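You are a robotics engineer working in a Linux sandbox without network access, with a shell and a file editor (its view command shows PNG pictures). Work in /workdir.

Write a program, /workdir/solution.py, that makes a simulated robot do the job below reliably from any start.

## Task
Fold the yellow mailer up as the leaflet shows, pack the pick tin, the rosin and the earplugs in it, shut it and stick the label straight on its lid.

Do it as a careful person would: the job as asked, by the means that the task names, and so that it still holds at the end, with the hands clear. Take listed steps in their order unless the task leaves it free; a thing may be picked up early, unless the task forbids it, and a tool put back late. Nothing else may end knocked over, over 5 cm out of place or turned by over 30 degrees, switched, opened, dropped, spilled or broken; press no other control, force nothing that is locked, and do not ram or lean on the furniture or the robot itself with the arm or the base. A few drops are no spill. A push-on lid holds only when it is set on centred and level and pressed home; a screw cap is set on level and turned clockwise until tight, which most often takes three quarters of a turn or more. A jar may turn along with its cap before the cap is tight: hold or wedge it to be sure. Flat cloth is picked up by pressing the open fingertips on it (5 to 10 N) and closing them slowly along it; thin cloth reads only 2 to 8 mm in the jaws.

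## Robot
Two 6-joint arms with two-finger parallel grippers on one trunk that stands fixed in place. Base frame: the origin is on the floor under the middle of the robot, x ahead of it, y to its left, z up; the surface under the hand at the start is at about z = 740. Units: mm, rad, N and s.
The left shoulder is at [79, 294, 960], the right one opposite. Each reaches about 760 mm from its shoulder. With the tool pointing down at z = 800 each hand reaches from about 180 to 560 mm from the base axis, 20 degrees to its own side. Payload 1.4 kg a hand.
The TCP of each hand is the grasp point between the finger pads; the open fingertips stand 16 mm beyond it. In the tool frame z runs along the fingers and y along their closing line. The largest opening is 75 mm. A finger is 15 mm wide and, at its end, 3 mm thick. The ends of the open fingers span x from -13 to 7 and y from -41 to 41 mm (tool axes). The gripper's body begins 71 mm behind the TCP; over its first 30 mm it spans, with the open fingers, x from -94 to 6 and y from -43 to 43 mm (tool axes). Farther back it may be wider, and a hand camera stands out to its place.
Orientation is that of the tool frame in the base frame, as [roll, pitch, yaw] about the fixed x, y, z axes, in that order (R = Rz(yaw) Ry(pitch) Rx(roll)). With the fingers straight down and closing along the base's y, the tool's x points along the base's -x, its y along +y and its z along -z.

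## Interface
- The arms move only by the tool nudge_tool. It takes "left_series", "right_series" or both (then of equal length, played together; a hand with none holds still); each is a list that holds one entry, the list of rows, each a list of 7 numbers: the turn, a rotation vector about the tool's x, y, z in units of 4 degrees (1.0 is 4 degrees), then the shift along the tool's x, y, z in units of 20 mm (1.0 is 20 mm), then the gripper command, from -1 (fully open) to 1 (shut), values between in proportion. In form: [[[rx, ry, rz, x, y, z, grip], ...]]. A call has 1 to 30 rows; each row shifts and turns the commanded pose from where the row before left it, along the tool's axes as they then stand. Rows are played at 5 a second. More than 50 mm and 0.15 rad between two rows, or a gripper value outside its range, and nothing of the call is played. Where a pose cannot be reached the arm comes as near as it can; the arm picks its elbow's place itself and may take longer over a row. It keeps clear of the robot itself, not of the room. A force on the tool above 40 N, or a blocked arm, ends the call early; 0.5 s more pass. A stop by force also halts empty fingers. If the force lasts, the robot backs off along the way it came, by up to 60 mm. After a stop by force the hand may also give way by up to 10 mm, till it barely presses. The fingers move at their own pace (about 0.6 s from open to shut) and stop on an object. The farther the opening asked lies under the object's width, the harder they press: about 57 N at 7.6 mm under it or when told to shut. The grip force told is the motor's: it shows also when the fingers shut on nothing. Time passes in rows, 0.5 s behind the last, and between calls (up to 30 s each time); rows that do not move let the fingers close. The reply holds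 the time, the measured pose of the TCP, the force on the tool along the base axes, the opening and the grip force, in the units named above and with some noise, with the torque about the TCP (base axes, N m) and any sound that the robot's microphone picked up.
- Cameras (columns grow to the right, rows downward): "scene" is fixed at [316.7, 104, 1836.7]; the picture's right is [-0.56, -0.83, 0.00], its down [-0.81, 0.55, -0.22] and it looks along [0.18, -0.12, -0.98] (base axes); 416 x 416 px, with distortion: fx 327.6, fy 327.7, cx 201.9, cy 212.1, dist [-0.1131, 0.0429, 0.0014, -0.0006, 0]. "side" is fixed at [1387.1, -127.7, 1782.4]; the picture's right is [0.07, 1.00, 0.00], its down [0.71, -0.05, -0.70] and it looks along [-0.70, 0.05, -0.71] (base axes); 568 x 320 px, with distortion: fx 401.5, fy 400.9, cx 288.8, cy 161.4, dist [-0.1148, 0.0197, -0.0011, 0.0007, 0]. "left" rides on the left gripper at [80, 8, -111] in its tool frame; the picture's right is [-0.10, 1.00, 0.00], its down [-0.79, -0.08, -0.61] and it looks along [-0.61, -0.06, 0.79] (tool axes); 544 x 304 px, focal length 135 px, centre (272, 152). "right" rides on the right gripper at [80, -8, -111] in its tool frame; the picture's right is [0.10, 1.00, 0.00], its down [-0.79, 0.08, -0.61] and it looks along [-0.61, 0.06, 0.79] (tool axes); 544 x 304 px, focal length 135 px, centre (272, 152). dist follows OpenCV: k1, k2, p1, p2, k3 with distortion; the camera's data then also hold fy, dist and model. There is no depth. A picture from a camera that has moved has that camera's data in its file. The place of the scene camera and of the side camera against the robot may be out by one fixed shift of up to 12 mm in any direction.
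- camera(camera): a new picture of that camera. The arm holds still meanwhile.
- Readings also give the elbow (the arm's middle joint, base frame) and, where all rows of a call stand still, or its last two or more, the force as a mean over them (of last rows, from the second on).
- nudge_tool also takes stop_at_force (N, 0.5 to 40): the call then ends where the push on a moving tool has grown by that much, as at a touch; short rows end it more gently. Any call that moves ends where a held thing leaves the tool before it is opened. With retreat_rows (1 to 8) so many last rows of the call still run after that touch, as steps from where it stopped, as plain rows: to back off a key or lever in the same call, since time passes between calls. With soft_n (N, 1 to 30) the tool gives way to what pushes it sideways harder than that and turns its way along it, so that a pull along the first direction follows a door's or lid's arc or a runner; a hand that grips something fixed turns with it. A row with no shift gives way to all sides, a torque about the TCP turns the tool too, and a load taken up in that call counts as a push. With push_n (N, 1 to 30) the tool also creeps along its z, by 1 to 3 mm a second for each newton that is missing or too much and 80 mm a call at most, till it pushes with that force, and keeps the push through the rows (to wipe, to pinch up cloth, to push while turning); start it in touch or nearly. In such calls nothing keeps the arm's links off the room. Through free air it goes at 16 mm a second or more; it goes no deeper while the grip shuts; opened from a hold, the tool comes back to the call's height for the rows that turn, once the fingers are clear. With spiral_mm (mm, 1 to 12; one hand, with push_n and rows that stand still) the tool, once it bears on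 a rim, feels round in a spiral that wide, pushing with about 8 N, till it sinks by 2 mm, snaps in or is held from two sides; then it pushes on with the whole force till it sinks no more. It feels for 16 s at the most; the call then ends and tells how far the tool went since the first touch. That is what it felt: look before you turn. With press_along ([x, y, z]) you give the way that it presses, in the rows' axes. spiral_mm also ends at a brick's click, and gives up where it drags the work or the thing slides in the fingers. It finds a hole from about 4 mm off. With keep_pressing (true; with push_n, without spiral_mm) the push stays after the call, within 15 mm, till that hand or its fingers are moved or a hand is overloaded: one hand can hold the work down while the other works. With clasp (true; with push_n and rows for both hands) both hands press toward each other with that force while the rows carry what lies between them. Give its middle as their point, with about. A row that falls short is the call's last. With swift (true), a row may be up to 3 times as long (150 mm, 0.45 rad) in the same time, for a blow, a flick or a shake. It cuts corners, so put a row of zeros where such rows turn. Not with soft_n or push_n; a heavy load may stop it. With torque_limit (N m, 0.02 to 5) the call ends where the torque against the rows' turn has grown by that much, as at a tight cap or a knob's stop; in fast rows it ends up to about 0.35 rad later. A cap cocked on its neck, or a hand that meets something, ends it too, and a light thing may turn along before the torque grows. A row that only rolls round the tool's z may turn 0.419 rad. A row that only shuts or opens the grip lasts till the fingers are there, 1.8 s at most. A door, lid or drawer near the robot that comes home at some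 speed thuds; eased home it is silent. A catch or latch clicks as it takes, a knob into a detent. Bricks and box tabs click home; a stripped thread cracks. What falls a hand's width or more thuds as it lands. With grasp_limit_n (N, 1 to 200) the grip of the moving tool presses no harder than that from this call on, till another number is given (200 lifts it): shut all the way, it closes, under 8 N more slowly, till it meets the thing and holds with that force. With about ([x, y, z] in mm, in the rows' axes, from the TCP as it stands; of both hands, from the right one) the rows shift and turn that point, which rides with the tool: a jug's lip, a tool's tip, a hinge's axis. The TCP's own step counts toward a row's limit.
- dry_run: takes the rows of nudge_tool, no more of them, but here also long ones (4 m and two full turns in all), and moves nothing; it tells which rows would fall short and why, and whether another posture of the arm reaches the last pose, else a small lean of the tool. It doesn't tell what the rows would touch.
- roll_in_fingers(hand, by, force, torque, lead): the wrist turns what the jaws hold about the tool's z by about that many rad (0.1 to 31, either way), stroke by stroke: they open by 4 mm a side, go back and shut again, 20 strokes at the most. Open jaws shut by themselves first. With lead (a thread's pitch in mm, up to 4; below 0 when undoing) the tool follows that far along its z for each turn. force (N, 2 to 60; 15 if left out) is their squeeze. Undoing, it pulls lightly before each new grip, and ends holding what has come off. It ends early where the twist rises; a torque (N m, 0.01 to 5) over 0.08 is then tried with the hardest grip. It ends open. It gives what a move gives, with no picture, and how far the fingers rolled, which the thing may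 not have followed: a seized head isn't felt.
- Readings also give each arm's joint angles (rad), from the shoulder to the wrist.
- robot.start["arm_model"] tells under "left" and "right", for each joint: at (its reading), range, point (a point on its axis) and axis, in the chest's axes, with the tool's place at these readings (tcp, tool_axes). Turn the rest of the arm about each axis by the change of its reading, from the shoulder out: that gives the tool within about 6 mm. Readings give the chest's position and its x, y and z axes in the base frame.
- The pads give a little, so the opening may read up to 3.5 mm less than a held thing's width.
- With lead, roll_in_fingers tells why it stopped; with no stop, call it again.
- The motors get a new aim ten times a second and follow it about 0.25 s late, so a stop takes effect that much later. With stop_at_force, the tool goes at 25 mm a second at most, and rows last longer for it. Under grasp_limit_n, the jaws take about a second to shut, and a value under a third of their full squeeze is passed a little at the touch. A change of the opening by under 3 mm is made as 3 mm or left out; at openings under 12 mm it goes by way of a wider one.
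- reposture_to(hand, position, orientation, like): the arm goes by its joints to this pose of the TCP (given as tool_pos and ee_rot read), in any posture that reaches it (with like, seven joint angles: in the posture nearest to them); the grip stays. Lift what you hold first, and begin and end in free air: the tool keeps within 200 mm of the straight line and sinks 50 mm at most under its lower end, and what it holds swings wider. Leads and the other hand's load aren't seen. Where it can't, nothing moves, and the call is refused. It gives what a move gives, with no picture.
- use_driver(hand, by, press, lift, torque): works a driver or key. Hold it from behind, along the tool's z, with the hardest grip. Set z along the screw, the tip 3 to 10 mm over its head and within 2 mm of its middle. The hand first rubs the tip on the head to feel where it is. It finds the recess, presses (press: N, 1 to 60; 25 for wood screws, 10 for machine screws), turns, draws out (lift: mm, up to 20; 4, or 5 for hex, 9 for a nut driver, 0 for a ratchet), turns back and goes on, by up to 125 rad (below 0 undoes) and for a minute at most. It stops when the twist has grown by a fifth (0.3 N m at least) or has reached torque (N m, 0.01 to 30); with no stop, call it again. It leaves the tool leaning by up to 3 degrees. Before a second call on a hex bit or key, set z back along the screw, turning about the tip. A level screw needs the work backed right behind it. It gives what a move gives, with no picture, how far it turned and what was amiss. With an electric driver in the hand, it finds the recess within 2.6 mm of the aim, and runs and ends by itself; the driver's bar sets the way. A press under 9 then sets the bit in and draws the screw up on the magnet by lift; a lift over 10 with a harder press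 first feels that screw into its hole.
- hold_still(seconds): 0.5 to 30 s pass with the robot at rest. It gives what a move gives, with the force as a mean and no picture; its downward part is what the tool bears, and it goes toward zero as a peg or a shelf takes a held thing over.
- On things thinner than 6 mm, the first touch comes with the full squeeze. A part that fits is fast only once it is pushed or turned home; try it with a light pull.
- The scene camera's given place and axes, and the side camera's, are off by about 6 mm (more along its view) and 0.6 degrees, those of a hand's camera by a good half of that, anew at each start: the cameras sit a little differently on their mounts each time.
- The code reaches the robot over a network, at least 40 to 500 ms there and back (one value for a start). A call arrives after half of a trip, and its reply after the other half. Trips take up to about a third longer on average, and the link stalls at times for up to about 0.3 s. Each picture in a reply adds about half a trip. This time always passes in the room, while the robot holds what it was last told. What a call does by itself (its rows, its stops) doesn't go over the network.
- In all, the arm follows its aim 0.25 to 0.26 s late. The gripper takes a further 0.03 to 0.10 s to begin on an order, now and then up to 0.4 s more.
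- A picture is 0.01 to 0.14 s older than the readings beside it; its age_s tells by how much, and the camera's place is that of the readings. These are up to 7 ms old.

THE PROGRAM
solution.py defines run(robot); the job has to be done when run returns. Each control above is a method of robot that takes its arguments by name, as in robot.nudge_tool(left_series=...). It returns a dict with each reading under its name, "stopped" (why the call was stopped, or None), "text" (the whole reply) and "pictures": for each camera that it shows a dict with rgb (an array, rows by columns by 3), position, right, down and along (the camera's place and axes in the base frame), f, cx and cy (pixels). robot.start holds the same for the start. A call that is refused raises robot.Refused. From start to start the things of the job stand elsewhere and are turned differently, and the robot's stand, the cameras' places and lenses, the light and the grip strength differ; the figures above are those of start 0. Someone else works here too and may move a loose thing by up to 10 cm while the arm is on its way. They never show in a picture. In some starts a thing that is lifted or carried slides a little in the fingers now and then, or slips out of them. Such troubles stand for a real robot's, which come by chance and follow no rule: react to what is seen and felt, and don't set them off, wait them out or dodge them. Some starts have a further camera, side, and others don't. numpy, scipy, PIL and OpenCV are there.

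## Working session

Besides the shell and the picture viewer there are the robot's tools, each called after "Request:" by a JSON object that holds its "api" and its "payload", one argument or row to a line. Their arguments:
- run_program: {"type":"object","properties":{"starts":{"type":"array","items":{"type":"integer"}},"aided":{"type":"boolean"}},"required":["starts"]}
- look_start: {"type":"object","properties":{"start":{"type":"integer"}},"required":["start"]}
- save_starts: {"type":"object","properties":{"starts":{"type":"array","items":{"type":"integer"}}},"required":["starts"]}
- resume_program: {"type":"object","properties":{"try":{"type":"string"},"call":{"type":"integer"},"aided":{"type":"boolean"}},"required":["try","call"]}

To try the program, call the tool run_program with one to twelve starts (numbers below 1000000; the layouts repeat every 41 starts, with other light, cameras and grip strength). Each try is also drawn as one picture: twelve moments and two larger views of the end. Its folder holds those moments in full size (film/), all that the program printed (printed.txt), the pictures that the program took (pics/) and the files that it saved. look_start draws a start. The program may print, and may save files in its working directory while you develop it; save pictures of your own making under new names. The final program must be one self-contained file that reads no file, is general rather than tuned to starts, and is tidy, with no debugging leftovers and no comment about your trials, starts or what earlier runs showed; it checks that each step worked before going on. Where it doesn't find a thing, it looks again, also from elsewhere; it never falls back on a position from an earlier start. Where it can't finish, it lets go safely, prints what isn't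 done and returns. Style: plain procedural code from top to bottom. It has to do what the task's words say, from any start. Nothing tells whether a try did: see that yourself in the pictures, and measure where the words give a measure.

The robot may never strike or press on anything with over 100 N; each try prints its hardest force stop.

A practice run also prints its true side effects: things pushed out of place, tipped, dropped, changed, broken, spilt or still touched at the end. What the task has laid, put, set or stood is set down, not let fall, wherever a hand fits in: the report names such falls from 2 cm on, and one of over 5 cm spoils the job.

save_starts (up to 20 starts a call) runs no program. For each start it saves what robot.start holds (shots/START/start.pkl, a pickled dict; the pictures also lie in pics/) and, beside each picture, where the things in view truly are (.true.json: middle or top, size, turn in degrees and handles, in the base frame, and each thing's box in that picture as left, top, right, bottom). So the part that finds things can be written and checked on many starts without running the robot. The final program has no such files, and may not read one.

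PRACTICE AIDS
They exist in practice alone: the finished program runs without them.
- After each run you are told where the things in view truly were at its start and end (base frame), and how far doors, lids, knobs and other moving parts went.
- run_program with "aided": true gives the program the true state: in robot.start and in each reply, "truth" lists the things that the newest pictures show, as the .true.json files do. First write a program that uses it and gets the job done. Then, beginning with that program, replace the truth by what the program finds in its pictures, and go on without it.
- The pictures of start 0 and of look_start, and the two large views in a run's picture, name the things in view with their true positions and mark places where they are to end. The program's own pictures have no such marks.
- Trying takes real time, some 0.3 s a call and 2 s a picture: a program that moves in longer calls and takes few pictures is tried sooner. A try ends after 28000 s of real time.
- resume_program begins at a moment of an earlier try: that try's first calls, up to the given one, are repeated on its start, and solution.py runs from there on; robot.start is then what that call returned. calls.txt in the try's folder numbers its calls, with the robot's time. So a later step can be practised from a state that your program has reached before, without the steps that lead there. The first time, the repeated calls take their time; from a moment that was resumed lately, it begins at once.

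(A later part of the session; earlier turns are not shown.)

```bash
cd /workdir && cat src/50_pack.py src/60_lid.py src/70_label.py src/90_run.py
```

```text
# ---------------------------------------------------------------- packing

PACKED = {'pick tin': (3, -28, 0), 'rosin': (3, 35, 0), 'earplugs': (3, -20, 16)}   # the earplugs lie on the tin
HELD = vec(-1, 0, 10) - rot_y(28) @ (7, 0, 0)   # an item's middle in the tool frame, a little ahead of the pads


def gap_between(box, other):
    corners = corners_of(box)
    return box_distance(np.linspace(corners, np.roll(corners, -1, axis=0), 12), other).min()


def push_item(name, x, y):
    """Slide an item over the table under a fingertip, first sideways and then forward or back."""
    box = seek_item(name)
    top = box.middle + box.size[2] / 2 * UP
    hold('left', top, tool(0, np.clip((top[0] - 330) / 10, -12, 12)), 5)
    missed = where('left').point[2] < top[2] - 8
    for corner in () if missed else (vec(top[0], y, top[2]), vec(x, y, top[2])):
        before, S.arm['left'].holding = S.arm['left'].holding, S.arm['left'].holding._replace(point=corner)
        move('left', S.arm['left'].holding._replace(force=2 * unit(corner - before.point) - 5 * UP), step=10, rest=1)
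    let_go('left')
    S.things[name] = box if missed else box._replace(middle=vec(x, y, box.middle[2]))


def make_room():
    """Put the items in a row, out of the blank's way and with room for the fingers between them."""
    def is_handy(name):
        box = S.things[name]
        return (corners_of(box)[:, 1].min() > S.work[1] + 300 and 290 < box.middle[0] < 580
                and all(gap_between(box, S.things[other]) > 18 for other in ITEMS if other != name))

    row = max(S.work[1] + 358, placed(S.mailer, EDGE_PANEL, EDGE_POINT)[:, 1].max() + 65)
    for name in ITEMS:
        seek_item(name)
    for _ in range(9):
        lanes = dict(zip(sorted(ITEMS, key=lambda name: S.things[name].middle[0]), (320, 430, 535)))
        shifts = {name: vec(lanes[name], row) - S.things[name].middle[:2] for name in lanes if not is_handy(name)}
        shifts = {name: shift for name, shift in shifts.items() if np.hypot(*shift) > 12}
        if not shifts:
            return
        name = max(shifts, key=lambda name: lanes[name] * np.sign(shifts[name][0]))
        push_item(name, lanes[name], row)
        for name in ITEMS:
            seek_item(name)


def item_grip(box):
    """A grip across an item with the hand leaning as it must in the box."""
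    point = box.middle + (10.5 - box.size[2] / 2) * UP
    for slack, half_turn in itertools.product((2, 8), (0, 180)):
        grip = Way(point, tool(wrap(box.yaw + half_turn), 28), tip=HELD)
        postures = [joints_for('left', way, slack=slack) for way in (grip, raised(grip, 70))]
        if all(q is not None for q in postures) and room('left', postures, ('table', *ITEMS)).min() > 5:
            return grip
    raise Mishap('the item lies where it cannot be gripped')


def pick_up(name):
    box, width = seek_item(name), ITEMS[name][1]
    for _ in range(4):
        travel('left', raised(item_grip(box), 55), min(OPEN, width + 24), rest=1)
        settle('left')
        before, (box, exact) = box, find_thing(snap('left'), name, box.middle * (1, 1, 0) + TABLE * UP, 40)
        box = S.things[name] = box if exact else seek_item(name)
        if np.linalg.norm(box.middle - before.middle) < 6:
            break
    grip = item_grip(box)
    move('left', raised(grip, 25), grip, step=8, rest=1)
    settle('left')
    set_jaws('left', SHUT, rest=6, grasp_limit_n=14)
    del S.things[name]
    S.arm['left'].source = grip
    move('left', raised(grip, 30), step=8, rest=1)
    S.arm['left'].load = [(*(HELD + rot_y(28) @ (x, y * width / 4, 2)), 14) for x in (-36, -12, 12, 36) for y in (-1, 1)]


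def check_held(name):
    if abs(opening('left') - ITEMS[name][1] + 1) > 4.5:
        S.arm['left'].load = []
        raise Mishap(f'the {name} is not in the fingers')


def set_down(name, place, height):
    """Lower an item into the box and move it up to the back wall, so that the tuck flap has room in front."""
    end = place._replace(point=place.point + along(9, 0))
    move('left', raised(place, 8), step=10)
    move('left', raised(place, 4), raised(end, 3), raised(end, 0, down=1.5), step=3, rest=2)
    set_jaws('left', ITEMS[name][1] + 12, grasp_limit_n=200)
    S.arm['left'].load = []
    move('left', raised(end, 8), raised(place, 25), raised(place, height), step=12)


def pack(name):
    if not S.arm['left'].load:
        pick_up(name)
    check_held(name)
    x, y, z = PACKED[name]
    place = Way(spot(x, y, CARD + z + 10.5), facing('left', 0, 28), tip=HELD)
    travel('left', raised(place, 92 - z), rest=1)
    settle('left')
    snap('left')
    check_held(name)
    set_down(name, place, 95 - z)
    snap('left')


def lies_in_box(name):
    floor = spot(0, 0, CARD + PACKED[name][2])
    boxes = [find_thing(view, name, floor, 60)[0] for view in S.views]
    places = [rot_z(-S.mailer['yaw']) @ (box.middle - floor) for box in boxes if box]
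    return not S.arm['left'].load and any(abs(x) < 35 and abs(y) < 75 for x, y, _ in places)


# ---------------------------------------------------------------- the lid

def tuck_grip(hand, lid, tuck, down=0, askew=22, spin=0):
    rot, shift = unfold({**S.mailer, 'lid': lid, 'tuck': tuck})['tuck']
    return Way(shift + rot @ (295, SIDE[hand] * 62, 0), rot @ rot_z(-SIDE[hand] * askew) @ hand_tool(hand, 0, 0, -90, spin),
               -down * UP)


def fold_wing(hand):
    """One hand steadies the lid by its tuck flap while the other bends a wing in."""
    def behind(angle, force=0):
        point, _, normal = on_arc(wing, 183, SIDE[hand] * 139, angle)
        rot = facing(hand, *(vec(-3, 6, -56) + vec(18, 15, -4) * np.clip(angle / 145, 0, 1)))
        return Way(point - 6 * normal, rot, force * normal)

    wing, other = hand + ' wing', OTHER[hand]
    grip = tuck_grip(other, S.mailer['lid'], S.mailer['tuck'])
    pinch(other, grip, 45)
    move(other, raised(grip, 0, down=4), rest=1)
    bend_over(hand, wing, behind, 151 if S.mailer[wing] < 60 else 157, np.interp(S.mailer[wing], (-15, 0, 60), (22, 36, 26)))
    move(other, grip, rest=1)
    set_jaws(other, 30, rest=2)
    move(other, backed_off(grip, 60), step=15)


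def lid_tool(lean):
    return rot_z(S.mailer['yaw']) @ rot_y(-lean) @ hand_tool('left', -90, 48)


def astride_lid(lid, tuck, lean, jaws, down=4, off=CARD / 2):
    """Jaws round the fold between lid and tuck flap, the near fingertip on the flap."""
    point = on_panel('tuck', 294, 5, -off, {**S.mailer, 'lid': lid, 'tuck': tuck})
    return Way(point, lid_tool(lean), along(0.25 * down * (lean < 8), 0, -down), TIP + (5, -jaws / 2, 0), jaws)


def far_on_lid(lid, lean, jaws, down=3):
    """The far fingertip on the lid."""
    point = on_panel('lid', 203, 5, -CARD / 2, {**S.mailer, 'lid': lid})
    return Way(point, lid_tool(lean), -down * UP, TIP + (5, jaws / 2, 0), jaws)


def between(*keys, parts=5):
    return [values for start, end in zip(keys, keys[1:]) for values in np.linspace(start, end, parts + 1)[1:]]


def check_tuck():
    """See where the lid is, and from the near fingertip whether the flap is still folded far enough to go in."""
    glance('right', 'lid')
    rot, shift = unfold(S.mailer)['lid']
    outward, _, inward = (where('left', TIP + (5, -opening('left') / 2, 0)).point - shift) @ rot - (248.3, 0, 0)
    S.mailer['tuck'] = np.degrees(np.arctan2(inward, outward)) + 2
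    if S.mailer['tuck'] < 105 or np.hypot(inward, outward) < 20:
        raise Mishap('the tuck flap has slipped')


def fold_tuck(lid):
    """The right hand bends the tuck flap down; the left one takes it over and folds it against the lid."""
    def grip(lid, tuck, down=4):
        return tuck_grip('right', lid, tuck, down, 12, 180)._replace(force=along(0.2 * down, 0, -down))

    start = S.mailer['lid'], S.mailer['tuck']
    pinch('right', grip(*start, 0), 45 if start[1] < 30 else 32)
    follow('right', [grip(*angles) for angles in between(start, (lid, 95), parts=6)] + [grip(lid, 95)] * 2, along(1, 0))
    S.mailer.update(lid=lid, tuck=92)
    glance('left')
    travel('left', astride_lid(lid, 92, 0, OPEN, 0, off=35), OPEN, rest=1)
    move('left', astride_lid(lid, 92, 0, OPEN, 0, off=10), step=6, rest=1)
    settle('left', 3)
    move('left', astride_lid(lid, 92, 0, OPEN, 3), astride_lid(lid, 92, 0, 55), step=4, rest=2)
    snap('left')
    move('right', grip(lid, 92, 0), jaws=22, rest=3)
    move('right', backed_off(grip(lid, 92, 0), 60), step=12)
    travel('right', lookout('right'), OPEN)
    snap('right')
    follow('left', [astride_lid(lid, tuck, 0, jaws, 5) for tuck, jaws in
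                    ((95, 55), (101, 55), (107, 50), (114, 46), (122, 42), (122, 42))], along(1, 0))
    S.mailer['tuck'] = 122
    check_tuck()


def press_lid():
    hold('left', spot(-35, 0, TOP), facing('left', -75, 30), 14)
    wait(8)
    let_go('left')


def shut_lid():
    """Swing the lid with its folded flap into the box, let the flap spring out and press the lid down."""
    if S.mailer['lid'] > 70:
        return press_lid()
    if S.mailer['tuck'] > 20:
        observe('lid', 'tuck')
    upright = 90 - S.mailer['back']
    fold_tuck(np.clip(S.mailer['lid'], upright + 10, upright + 18))
    move('left', *[astride_lid(lid, 122, lean, 42, down) for lid, lean, down in
                   between((S.mailer['lid'], 0, 5), (upright + 58, 29, 2), parts=14)], step=10, rest=1)
    follow('left', [astride_lid(upright + lid, 122, 34, 42, 2) for lid in (63, 66, 66)], UP)
    S.mailer['lid'] = upright + 65
    check_tuck()
    if S.mailer['lid'] < upright + 52:
        raise Mishap('the lid does not go down')
    move('left', *[far_on_lid(upright + lid, *values) for lid, *values in between((66, 34, 42), (68, 10, 55), (72, 5, 74))],
         step=10, rest=2)
    snap('right')
    move('left', *[far_on_lid(upright + lid, 5, 74) for lid in range(76, 91, 3)], far_on_lid(upright + 90, 5, 74, 12),
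         step=10, rest=2)
    wait(8)
    move('left', far_on_lid(upright + 90, 5, 74, 0), far_on_lid(upright + 30, 5, 74, 0), step=15)
    S.mailer.update({'back': 89, 'front': 89, 'lid': 91, 'tuck': 96, 'left wing': 91, 'right wing': 91})


# ---------------------------------------------------------------- the label

LABEL_PLACE = (0, -20)      # its middle in the mailer's frame


def label_tool(yaw):
    return tool(yaw, 40, 0, 90)


def peel_label():
    """Lift the end that stands out over the feeder with the lower finger, pinch it and draw the label off."""
    def on_label(x, y=0, z=0):
        return S.label.middle + rot_z(S.label.yaw) @ (x, y, z)

    def under(angle, jaws=42, back=0):
        return Way(on_label(-15 - back - 30 * cos(angle), 0, 30 * sin(angle)), label_tool(S.label.yaw),
                   tip=vec(0, -jaws / 2, -2), jaws=jaws)

    seek_label()
    travel('right', backed_off(under(-12, back=14), 45), 42, rest=1)
    snap('right')
    move('right', under(-12, back=14), step=8, rest=1)
    settle('right')
    move('right', *map(under, range(-12, 51, 6)), step=4, rest=1)
    settle('right')
    move('right', *[under(50, jaws) for jaws in (35, 28, 22, 16, 10, 5, 0)], rest=4)
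    grip = S.arm['right'].source = under(50, 0)
    move('right', *[grip._replace(point=grip.point + rot_z(S.label.yaw) @ (ahead, 0, up))
                    for ahead, up in ((2, 12), (10, 30), (22, 50), (24, 90))], step=4, rest=1)
    view = snap('right')
    pixels = project(view, np.array([on_label(x, y) for x in (0, 15, 30) for y in (-20, 0, 20)]))
    if np.median(np.nan_to_num(sample(tint(view, 'label'), pixels), nan=-1)) > 0:
        raise Mishap('the label is still on its feeder')
    del S.things['label']
    S.arm['right'].load = [(x, 0, z, 16) for x in (-18, 18) for z in (30, 55, 80)]


def lay_label():
    """Set the label's far end on the lid, lay the rest down behind it and slip the fingers off."""
    def laying(back, height, jaws=SHUT):
        point = spot(LABEL_PLACE[0] + LABEL[0] / 2 - back, LABEL_PLACE[1], TOP + height)
        return Way(point, label_tool(S.mailer['yaw']), tip=vec(0, -jaws / 2, 28), jaws=jaws)

    travel('right', laying(38, 90))
    move('right', laying(38, 60), step=8, rest=1)
    settle('right')
    snap('left')
    move('right', laying(38, 46), laying(55, 27), laying(60, 12), laying(63, 1), step=4, rest=2)
    snap('left')
    S.arm['right'].load = []
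    hold('left', spot(28, -8, TOP), facing('left', -75, 42), 12)
    move('right', *[laying(63, 1, jaws) for jaws in (8, 16, 24)], rest=2)
    move('right', laying(73, -1, 24), laying(98, -2, 24), laying(123, 1, 24), step=4, rest=1)
    travel('right', lookout('right'))
    let_go('left')
    for x in (0, -30):
        hold('left', spot(LABEL_PLACE[0] + x, LABEL_PLACE[1], TOP), facing('left', -75, 30), 10)
        let_go('left')


def stick_label():
    if not S.arm['right'].load:
        put_at(380, -30, 26, within=(20, 7))
        peel_label()
    lay_label()


def label_on_lid():
    return not S.arm['right'].load and any(find_thing(view, 'label', spot(*LABEL_PLACE, TOP), 25)[0] for view in S.views)


# ---------------------------------------------------------------- the job

def prepare():
    survey()
    seek_label()
    S.work = np.clip(S.mailer['x'], 345, 385), max(corners_of(S.things['feeder'])[:, 1].max() + 330, 0)
    travel('right', home('right'))
    make_room()
    observe()


def raise_walls():
    for wall in ('back', 'front'):
        achieve(f'raising the {wall} wall', lambda: S.mailer[wall] > 70, lambda: raise_wall(wall),
                wall, f'{RAISING[wall][0]} {wall} ear', 'left wing', tries=5)


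def fold_ears():
    for wall, hand in itertools.product(('back', 'front'), HANDS):
        ear = f'{hand} {wall} ear'
        achieve(f'folding in the {ear}', lambda: S.mailer[ear] > 72, lambda: fold_ear(hand, wall), ear, wall)
    for wall in ('back', 'front'):
        achieve(f'straightening the {wall} wall', lambda: S.mailer[wall] > 79, lambda: straighten(wall), wall)


def fold_sides():
    for hand in HANDS:
        achieve(f'folding the {hand} side', lambda: hand in S.latched, lambda: fold_side(hand),
                hand + ' outer', hand + ' inner', tries=8)


def pack_items():
    put_at(385, 10, 0, within=(25, 6))
    for name in PACKED:
        achieve(f'packing the {name}', lambda: lies_in_box(name), lambda: pack(name))


def shut_box():
    put_at(388, 10, 2, within=(25, 7))
    for hand in HANDS:
        wing = hand + ' wing'
        achieve(f'folding the {wing}', lambda: S.mailer[wing] > 82, lambda: fold_wing(hand), wing)
    achieve('shutting the lid', lambda: S.mailer['lid'] > 84, shut_lid, 'lid')


def label_box():
    achieve('sticking the label on', label_on_lid, stick_label, tries=3)


def put_back():
    """Lay whatever is in the hands down where it was taken from, and draw back."""
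    for hand, arm in S.arm.items():
        with contextlib.suppress(Mishap):
            if arm.load:
                take_over(hand)
                travel(hand, raised(arm.source, 50))
                move(hand, arm.source, step=6, rest=1)
                arm.load = []
    withdraw()


STEPS = prepare, raise_walls, fold_ears, fold_sides, pack_items, shut_box, label_box


def run(robot):
    begin(robot)
    for number, step in enumerate(STEPS):
        try:
            step()
        except (GiveUp, Mishap, robot.Refused) as trouble:
            print(f'Stopped: {trouble}. Not done:', ', '.join(left.__name__.replace('_', ' ') for left in STEPS[number:]))
            put_back()
            return
```

```bash
cd /workdir && cat src/30_survey.py src/35_things.py src/38_observe.py; cat dev2.py; cat lib.py; cat build.py; cat ed.py
```

```text
# ---------------------------------------------------------------- getting one's bearings

def hand_tool(hand, yaw=0, tilt=0, roll=0, spin=0):
    """The orientation for the left hand, or its mirror image for the right."""
    side = SIDE[hand]
    return tool(side * yaw, tilt, side * roll, side * spin)


def home(hand):
    return Way(vec(260, SIDE[hand] * 330, 960), hand_tool(hand, 0, 10))


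def looking_at(target, rot, distance):
    return Way(np.array(target, float), rot, tip=EYE + distance * GAZE)


def look(hand, way, jaws=None):
    (travel if hasattr(S, 'mailer') else swing)(hand, way, jaws=jaws, rest=1)
    return snap(hand)


def survey():
    """Find the blank and learn from it how far each arm is from where it reads."""
    for attempt in range(4):
        play({hand: plan_swing(hand, [home(hand)]) for hand in HANDS})
        views = [snap('scene')] * (attempt > 0)
        for hand in HANDS:
            views.append(look(hand, Way(vec(330, SIDE[hand] * (170 - 30 * attempt), 960), hand_tool(hand, -25))))
            swing(hand, home(hand))
        score, mailer = find_blank(views)
        if score < 0.45:
            continue
        target, views = on_panel('bottom', 30, 0, mailer=mailer), []
        for hand in HANDS:
            for *angles, aside in ((-30, 0, 0, 0, 0), (-20, 10, 0, 70, 0), (-20, 15, -30, 90, 60), (0, 10, -45, 0, -40),
                                   (-40, 30, 0, -30, 0), (-30, 10, 0, -80, 0), (-30, -15, 0, 0, 100)):
                rot = hand_tool(hand, *angles)
                distance = (TABLE + 95 - target[2] + (rot @ (EYE - TIP))[2]) / -(rot @ GAZE)[2]
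                for nearer in (0, 50, 100, 150):
                    way = looking_at(target + (0, SIDE[hand] * (aside + nearer), 0), rot, min(distance, 330))
                    way = way._replace(point=way.point + UP * max(0, distance - 330) * -(rot @ GAZE)[2])
                    if joints_for(hand, way, slack=1) is not None:
                        views.append(look(hand, way))
                        break
            swing(hand, home(hand))
        mailer, agree = fit_arms(views, mailer)
        if agree > 0.85:
            S.mailer = mailer
            return
    raise GiveUp('the flat mailer was not found')


# ---------------------------------------------------------------- the things to pack and the label

ITEMS = {'rosin': (72, 44, 16), 'earplugs': (74, 46, 17), 'pick tin': (95, 57, 16)}
LABEL, FEEDER = (90, 64, 0), (124, 124, 76)
LABEL_HEIGHT = 75


def table_colour(view):
    x, y = np.meshgrid(np.arange(300, 600, 15), np.arange(-450, 450, 15))
    pixels = project(view, np.dstack([x, y, np.full(x.shape, TABLE)]))
    colours = np.dstack([sample(plane, pixels) for plane in np.moveaxis(view.rgb, 2, 0)]).reshape(-1, 3)
    grey = colours[colours.min(axis=1) > np.maximum(40, 0.65 * colours.max(axis=1))]
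    return np.median(grey, axis=0) if len(grey) > 20 else vec(120, 115, 110)


def tint(view, name):
    """How much each pixel speaks for a thing's colour (1) or against it (-1). The label is bright on a dark feeder."""
    red, green, blue = np.moveaxis(view.rgb / table_colour(view), 2, 0)
    if name == 'label':
        return ((np.minimum(green, blue) - 0.8) / 0.3).clip(-1, 2.5)
    own, rest = {'pick tin': (red, green + np.abs(green - blue)), 'earplugs': (green, np.maximum(red, blue)),
                 'rosin': (blue, np.maximum(red, green))}[name]
    return ((own - rest) / (own + 0.2) / 0.1 - 1).clip(-1, 1)


def corners_of(box):
    """The corners of a box's top."""
    signs = np.array([(1, 1, 1), (-1, 1, 1), (-1, -1, 1), (1, -1, 1)])
    return box.middle + signs * box.size / 2 @ rot_z(box.yaw).T


def fit_box(view, colour, box):
    """Fit a box's silhouette to the edges of its colour. Gives the fit and, for each of its four sides,
    the share of it that agrees."""
    def moved(change):
        return Box(box.middle + (*change[:2], 0), box.yaw + change[2], box.size)

    def edge_pixels(change, onward=0.0):
        corners, shares = corners_of(moved(change)), np.linspace(0.22, 0.78, 10)[:, None, None] + onward
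        sides = np.roll(corners, -1, axis=0) - corners
        shown = (np.cross(sides, UP) * (view.place - corners)).sum(axis=1) > 0
        return project(view, (corners + shares * sides - np.outer(shown, UP) * box.size[2]).reshape(-1, 3))

    def residual(change):
        return (((edge_pixels(change) - pixels) * normals).sum(axis=1) + change[3]) * (strength > 0.4)

    change = np.zeros(4)
    for reach in (6, 4, 2.5, 2):
        pixels, steps = edge_pixels(change), np.arange(-reach - 1.5, reach + 1.6, 0.5)
        normals = unit(edge_pixels(change, 0.01) - pixels)[:, ::-1] * (1, -1)
        normals *= np.sign(((pixels - pixels.mean(axis=0)) * normals).sum(axis=1))[:, None]
        amount = sample(colour, pixels[:, None] + normals[:, None] * (steps[:, None] + change[3]))
        shift, strength = peak(np.nan_to_num(amount[:, :-4] - amount[:, 4:]).clip(0), steps[2:-2], reach)
        pixels = pixels + normals * (shift[:, None] + change[3])
        change, _ = least_squares(residual, change, vec(10, 10, 10, 0.5), reach / 3, rounds=2)
    return moved(change), ((strength > 0.4) & (np.abs(residual(change)) < 1.2)).reshape(-1, 4).mean(axis=0)


def find_label(view):
    """Seek the label by the dark top of the feeder round it. Gives its box, or None, and whether that is exact."""
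    def outlines(yaw):
        half = [(45, 32), (-15, 32), (-15, 58), (92, 58)]
        return [np.array(mirrored(half)) @ rot_z(yaw)[:2, :2].T]

    dark = ((0.65 - view.bright / table_colour(view)[:2].mean()) / 0.15).clip(-1, 1) * view.free
    votes = np.nan_to_num(top_view(view, dark, TABLE + LABEL_HEIGHT, 3))
    score, x, y, yaw = best_place(votes, 3, outlines, range(-90, 90, 4), 15)
    box, agree = fit_box(view, tint(view, 'label'), Box(vec(x, y, TABLE + LABEL_HEIGHT), yaw, LABEL))
    return box if score > 0.35 else None, score > 0.45 and np.sort(agree)[1] > 0.65


def find_thing(view, name, near, within):
    """Seek a thing within so far of a place on what it lies on. Gives its box, or None, and whether that is exact."""
    def outlines(yaw):
        return [corners_of(Box(np.zeros(3), yaw, size))]

    size, colour = LABEL if name == 'label' else ITEMS[name], tint(view, name)
    height = near[2] + size[2]
    counts = top_view(view, colour * ((view.bright > 45) | (colour > 0) | (name == 'label')), height, 3)
    votes = cv2.morphologyEx(np.nan_to_num(counts).clip(-1, 1), cv2.MORPH_CLOSE, np.ones((6, 6)))
    rows, columns = np.indices(votes.shape)
    votes[np.hypot(3 * rows - near[0], 3 * columns - 700 - near[1]) > within + 60] = 0
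    score, x, y, yaw = best_place(votes, 3, outlines, range(-90, 90, 6), 12)
    box, agree = fit_box(view, colour, Box(vec(x, y, height - size[2] / 2), yaw, size))
    return box._replace(yaw=wrap(box.yaw, 180)) if score > 0.5 else None, score > 0.58 and np.sort(agree)[1] > 0.65


# ---------------------------------------------------------------- looking at the work

LOOKOUTS = (0, 215, 160, -10, 20), (-60, 240, 190, -25, 5), (20, 260, 200, -15, 10)   # x, y, z, yaw, tilt


def lookout(hand, number=0):
    x, y, z, *angles = LOOKOUTS[number]
    return Way(vec(np.clip(S.mailer['x'], 345, 430) + x, S.mailer['y'] + SIDE[hand] * y, TABLE + z), hand_tool(hand, *angles))


def observe(*changed):
    """Look at the mailer with both hands; changed names the creases that may be far from what is expected.
    As long as the views do not bear out what is made of them, look from elsewhere too."""
    S.views, best = [], (0, None)
    for number in range(len(LOOKOUTS)):
        for hand in HANDS:
            attempt('looking', lambda: travel(hand, lookout(hand, number), None if S.arm[hand].load else OPEN, rest=1))
        S.views += [snap(hand) for hand in HANDS]
        snap('scene')
        doubted = [name for name in CREASES if S.mailer[name] > 10 and not name.endswith('rim')] * (number > 0)
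        mailer = track(S.views, S.mailer, list(dict.fromkeys([*changed, *doubted])))
        best = max(best, (agreement(S.views, mailer), mailer), key=lambda pair: pair[0])
        if best[0] > 0.6:
            break
    if best[0] < 0.4:
        raise GiveUp('the mailer is not to be seen as it should be')
    S.mailer = best[1]


def glance(hand, *changed):
    """Follow the mailer with one picture from a hand that waits beside it."""
    views = [snap(hand)]
    mailer = track(views, S.mailer, changed)
    if agreement(views, mailer) > 0.5:
        S.mailer.update({name: mailer[name] for name in ('x', 'y', 'yaw', *changed)})


def seek(name, places, floor=TABLE):
    """Find a thing, looking down from one of these places after the other and then from right above it."""
    def look_down(x, y, within):
        above = np.clip(x, 230, 520)
        rot = hand_tool(hand, 0, np.clip((above - 400) / 6, -15, 20))
        view = look(hand, Way(vec(above, y, floor), rot, tip=TIP + (15, 0, 110)), OPEN)
        return find_label(view) if name == 'label' else find_thing(view, name, vec(x, y, floor), within)

    hand = 'right' if name == 'label' else 'left'
    for place in places:
        with contextlib.suppress(Mishap):
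            box, exact = look_down(*place, 220)
            if box and (not exact or np.hypot(*(box.middle[:2] - place)) > 50):
                box, exact = look_down(*box.middle[:2], 60)
            if exact:
                return box
    raise GiveUp(f'the {name} was not found')


def seek_item(name):
    known = [S.things.pop(name).middle[:2]] if name in S.things else []
    S.things[name] = seek(name, known + [(380, 290), (260, 320), (520, 300), (400, 430), (400, 170), (560, 160)])
    return S.things[name]


def seek_label():
    known = [S.label.middle[:2]] if hasattr(S, 'label') else []
    S.label = seek('label', known + [(380, -420), (380, -300), (330, -520), (480, -450)], TABLE + LABEL_HEIGHT)
    middle = S.label.middle + rot_z(S.label.yaw) @ (38, 0, -LABEL_HEIGHT / 2)
    S.things.update(feeder=Box(middle, S.label.yaw, FEEDER), label=S.label)
exec(open('/workdir/lib.py').read())
import traceback,os,copy
D=SimpleNamespace(trace=[],n=0,log=[],truth={},t0=time.time(),tag='',off=None,stage=0,cheat=True,k=0)
SHORT=lambda t:t.replace('yellow mailer ','')
class Wrap:
    def __init__(s,r): s._r=r; s.start=r.start; s.Refused=r.Refused
    def __getattr__(s,k):
        f=getattr(s._r,k)
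        def g(**a):
            r=f(**a); D.n+=1
            for t in r.get('truth') or []: D.truth[SHORT(t['name'])]=dict(t,n=D.n)
            if k=='camera':
                D.log.append(dict(n=D.n,cam=a['camera'],pic=r['pictures'][a['camera']],reading={x:y for x,y in S.reading.items() if x not in('pictures','truth','text')},truth=copy.deepcopy(D.truth),arm=copy.deepcopy(S.arm),mailer=dict(getattr(S,'mailer',{})),things=dict(S.things),tag=D.tag,by=sys._getframe(2).f_code.co_name,off=D.off))
            elif k!='dry_run':
                try: D.trace.append(dict(n=D.n,t=r['time'],st=stack(),m=true_mailer() if D.off else None,fresh=[SHORT(t['name']) for t in r.get('truth') or []],tilt=D.truth.get('yellow mailer',{}).get('tilt'),z=D.truth.get('yellow mailer',{}).get('centre',[0,0,0])[2],model=dict(getattr(S,'mailer',{})),things={x:D.truth[x] for x in (*ITEMS,'label') if x in D.truth},
                    **{h:dict(q=np.array(r[h+'_joint angles'])[JOINTS]+S.arm[h].offset,goal=S.arm[h].goal,want=S.arm[h].force,f=r.get(h+'_mean force',r[h+'_contact_force']),o=r[h+'_opening'],g=r[h+'_grip_force']) for h in HANDS}))
                except Exception as e: P('trace',repr(e))
                odd=[l[:150] for l in r['text'].split('\n') if l and not l.startswith(('left_','right_','time','chest','stops so','stopped in','left joints','right joints','truth'))]
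                if odd or (r['stopped'] and 'held thing' not in r['stopped']): P('  !',D.n,stack(),(r['stopped'] or '')[:90],odd)
            return r
        return g
def stack():
    return '>'.join(f'{f.name}:{f.lineno}' for f in traceback.extract_stack() if '/src/' in f.filename and f.filename.split('/')[-1][:2] not in('10','90') and f.name not in('achieve',))
def P(*a):
    print(*[np.round(x,1).tolist() if isinstance(x,(np.ndarray,float)) else x for x in a],file=D.f); D.f.flush()
def mark(name):
    pickle.dump(({k:v for k,v in S.__dict__.items() if k!='robot'},D.n,D.truth,D.off,D.stage),open(f'mark_{D.n}.pkl','wb')); P(f'== {D.n} t{S.reading["time"]:.0f} r{time.time()-D.t0:.0f}',name)
def tname(k):
    if k in('front','back'): return k+' wall'
    if k in('lid','tuck'): return k.replace('tuck','tuck flap')
    return k.replace('outer','outer wall').replace('inner','inner wall').replace('rim','wall top').replace('wing','lid wing')
def to_cal(p,off=None):
    c0,c1,a=off or D.off; p=vec(*p); return np.r_[c1+(rot_z(a)@np.r_[p[:2]-c0,0])[:2],p[2:]]
def true_mailer(truth=None,off=None,base=None):
    truth=truth or D.truth; m=dict(base or S.mailer)
    for k in CREASES:
        v=truth.get(tname(k),{}).get('now')
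        if v is not None: m[k]=v
    t=truth['yellow mailer']; c,yaw=vec(*t['centre']),t['yaw']+90; l=truth.get('lid')
    if l and l.get('n',0)>t.get('n',0) and l['now']>60:
        a=l['axis']; yaw=np.degrees(np.arctan2(a[0],-a[1])); c=vec(*l['pivot'])-rot_z(yaw)@(59+74*cos(m['back']),0,0)
    p=to_cal(c,off); m.update(x=p[0],y=p[1],yaw=wrap(yaw+(off or D.off)[2])); return m
AB=lambda k:''.join(w[0] for w in k.split()).upper() if ' ' in k else k
def state(m,ks=None): return f"({m['x']:.0f},{m['y']:.0f},{m['yaw']:.1f}) "+' '.join(f'{AB(k)}{m[k]:.0f}' for k in (ks or CREASES) if ks or abs(m[k])>6)
def thing_error(name,box):
    t=D.truth.get(name)
    return '' if not t else f"{name} {np.round(box.middle[:2]).tolist()} yaw {box.yaw:.0f} err {np.round(box.middle[:2]-to_cal(t['centre'])[:2],1).tolist()} {wrap(box.yaw-t['yaw']-D.off[2]-90*(name=='label'),180):.1f}"
_survey,_observe,_achieve,_seek,_put_at,_agreement,_lies=survey,observe,achieve,seek,put_at,agreement,lies_in_box
def agreement(v,m): D.q=getattr(D,'q',[])+[round(_agreement(v,m),2)]; return D.q[-1]
def lies_in_box(name):
    r=_lies(name)
    if not D.off or name not in D.truth: return r
    m=true_mailer(); p=rot_z(-m['yaw'])@(to_cal(D.truth[name]['centre'])-(m['x'],m['y'],TABLE)); t=abs(p[0])<40 and abs(p[1])<80 and p[2]<50
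    if t or r: P('   in box',name,p,'tilt',D.truth[name].get('tilt'),'seen',r)
    return t if D.cheat else r
def survey():
    _survey(); t=D.truth.get('yellow mailer')
    if t: D.off=(vec(*t['centre'][:2]),pose()[:2],wrap(S.mailer['yaw']-t['yaw']-90)); P('cal',pose(),'off',D.off[1]-D.off[0],D.off[2])
    mark('surveyed')
def observe(*ks):
    expected=dict(S.mailer); D.tag=','.join(ks); D.q=[]; r=None
    try: _observe(*ks)
    except GiveUp:
        if not(D.cheat and D.off): raise
    D.tag=''
    if D.off:
        m=true_mailer(base=expected); bad=' '.join(f'{AB(k)}{S.mailer[k]-m[k]:+.0f}' for k in m if abs(S.mailer[k]-m[k])>(2.5 if k in'xy' else 1.5 if k=='yaw' else 6))
        P('   T',state(m),'tilt%s'%D.truth['yellow mailer'].get('tilt') if D.truth['yellow mailer'].get('tilt') else '','|',*D.q,bad)
        if D.cheat: S.mailer=m
    else: P('   V',state(S.mailer),*D.q)
    return r
def seek(name,*a):
    b=_seek(name,*a)
    if D.off and (name=='label' or D.stage>0 or name not in D.__dict__): P('   saw',thing_error(name,b)); D.__dict__[name]=1
    return b
def achieve(what,is_done,step,*a,**k):
    def marked(): mark(what); step()
    return _achieve(what,is_done,marked,*a,**k)
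def print(*a,file=None,_p=print,**k):
    if file is None and hasattr(D,'f'): _p('  MSG',*a,file=D.f); D.f.flush()
    _p(*a,file=file,**k)
def where_things():
    m=true_mailer(); out=[]
    for k in (*ITEMS,'label'):
        t=D.truth.get(k)
        if t: out.append(f"{k} {np.round(rot_z(-m['yaw'])@(to_cal(t['centre'])-(m['x'],m['y'],TABLE))).tolist()} yaw {wrap(t['yaw']+D.off[2]+90*(k=='label')-m['yaw'],180):.1f} tilt {t.get('tilt')}")
    P('   '+'; '.join(out))
def full(res=None,cheat=True,upto=99,then=None):
    def run(robot):
        D.f=open('out.txt','w'); D.cheat=cheat
        if res:
            for r,c in res:
                z=pickle.load(open(f'/workdir/runs/{r}/mark_{c}.pkl','rb'))
                if abs(z[0]['reading']['time']-robot.start['time'])<3 and np.allclose(z[0]['reading']['left_joint angles'],robot.start['left_joint angles'],atol=.01): break
            else: raise Exception('no mark')
            st,D.n,D.truth,D.off,D.stage=z; S.__dict__.update(st); S.robot=Wrap(robot); P('resumed',r,c)
        else:
            begin(Wrap(robot))
            for t in robot.start.get('truth') or []: D.truth[SHORT(t['name'])]=dict(t,n=0)
        try:
            if then: then()
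            else:
                for D.stage in range(D.stage,min(upto,len(STEPS))):
                    if D.stage: mark('stage '+STEPS[D.stage].__name__)
                    STEPS[D.stage]()
                    if D.off and D.stage>=4: where_things()
        except Exception as e: P('FAILED',repr(e),'>'.join(f'{f.name}:{f.lineno}' for f in traceback.extract_tb(e.__traceback__)[1:]))
        finally:
            pickle.dump(D.log,open('log.pkl','wb')); pickle.dump((D.trace,S.arm),open('trace.pkl','wb')); P('end call',D.n,'t',round(S.reading['time']),'real',round(time.time()-D.t0),'cpu',round(time.process_time()))
    return run
def load_mark(run,call):
    st,D.n,D.truth,D.off,D.stage=pickle.load(open(rundir(run)+f'/mark_{call}.pkl','rb')); S.__dict__.update(st)
def gaps(h,q):
    c,r=balls_at(h,q); c=c[0]; o,ro=balls_at(OTHER[h],S.arm[OTHER[h]].goal); g={'arm':(cdist(c,o[0])-ro).min(1)-r,'card':card_distance(c,S.mailer)-r,'table':c[:,2]-TABLE-r}
    g.update({k:box_distance(c,b)-r for k,b in S.things.items()}); return {k:(round(v.min()),int(v.argmin()),np.round(c[v.argmin()]).tolist()) for k,v in g.items() if v.min()<30}
import glob
for _f in sorted(glob.glob('/workdir/src/*.py')): exec(compile(open(_f).read(),_f,'exec'))
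import pickle,time,sys
def offline(s=0):
    begin(SimpleNamespace(start=pickle.load(open(f'/workdir/shots/{s}/start.pkl','rb'))))
np.set_printoptions(suppress=True,precision=1,linewidth=200)
import types
_m=sys.modules['waymod']=types.ModuleType('waymod'); _m.Way=Way; Way.__module__='waymod'
_m.Box=Box; Box.__module__='waymod'
def rundir(r): return sorted(glob.glob(f'/workdir/runs/{r}*'))[0]
import glob
s=''.join(open(f).read() for f in sorted(glob.glob('/workdir/src/*.py')))
s=''.join(l for l in s.splitlines(True) if not l.strip().startswith("snap('"))
open('/workdir/final.py','w').write(s); print(s.count('\n'),'lines; longest',max(map(len,s.split('\n'))))
def sub(f,a,b,n=1):
    f=f if '.' in f else __import__('glob').glob(f'/workdir/src/{f}*')[0]
    s=open(f).read(); assert s.count(a)>=1,(f,a); open(f,'w').write(s.replace(a,b) if n==0 else s.replace(a,b,n))
def put(f,name,new):
    """replace top-level function name by new text"""
    import re
    f=f if '.' in f else __import__('glob').glob(f'/workdir/src/{f}*')[0]
    s=open(f).read(); m=re.search(r'^def '+name+r'\(.*?(?=^\S|\Z)',s,re.S|re.M); assert m,name
    tail=m[0][len(m[0].rstrip('\n')):]
    open(f,'w').write(s[:m.start()]+(new.strip('\n')+tail if new else '')+s[m.end():])
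```

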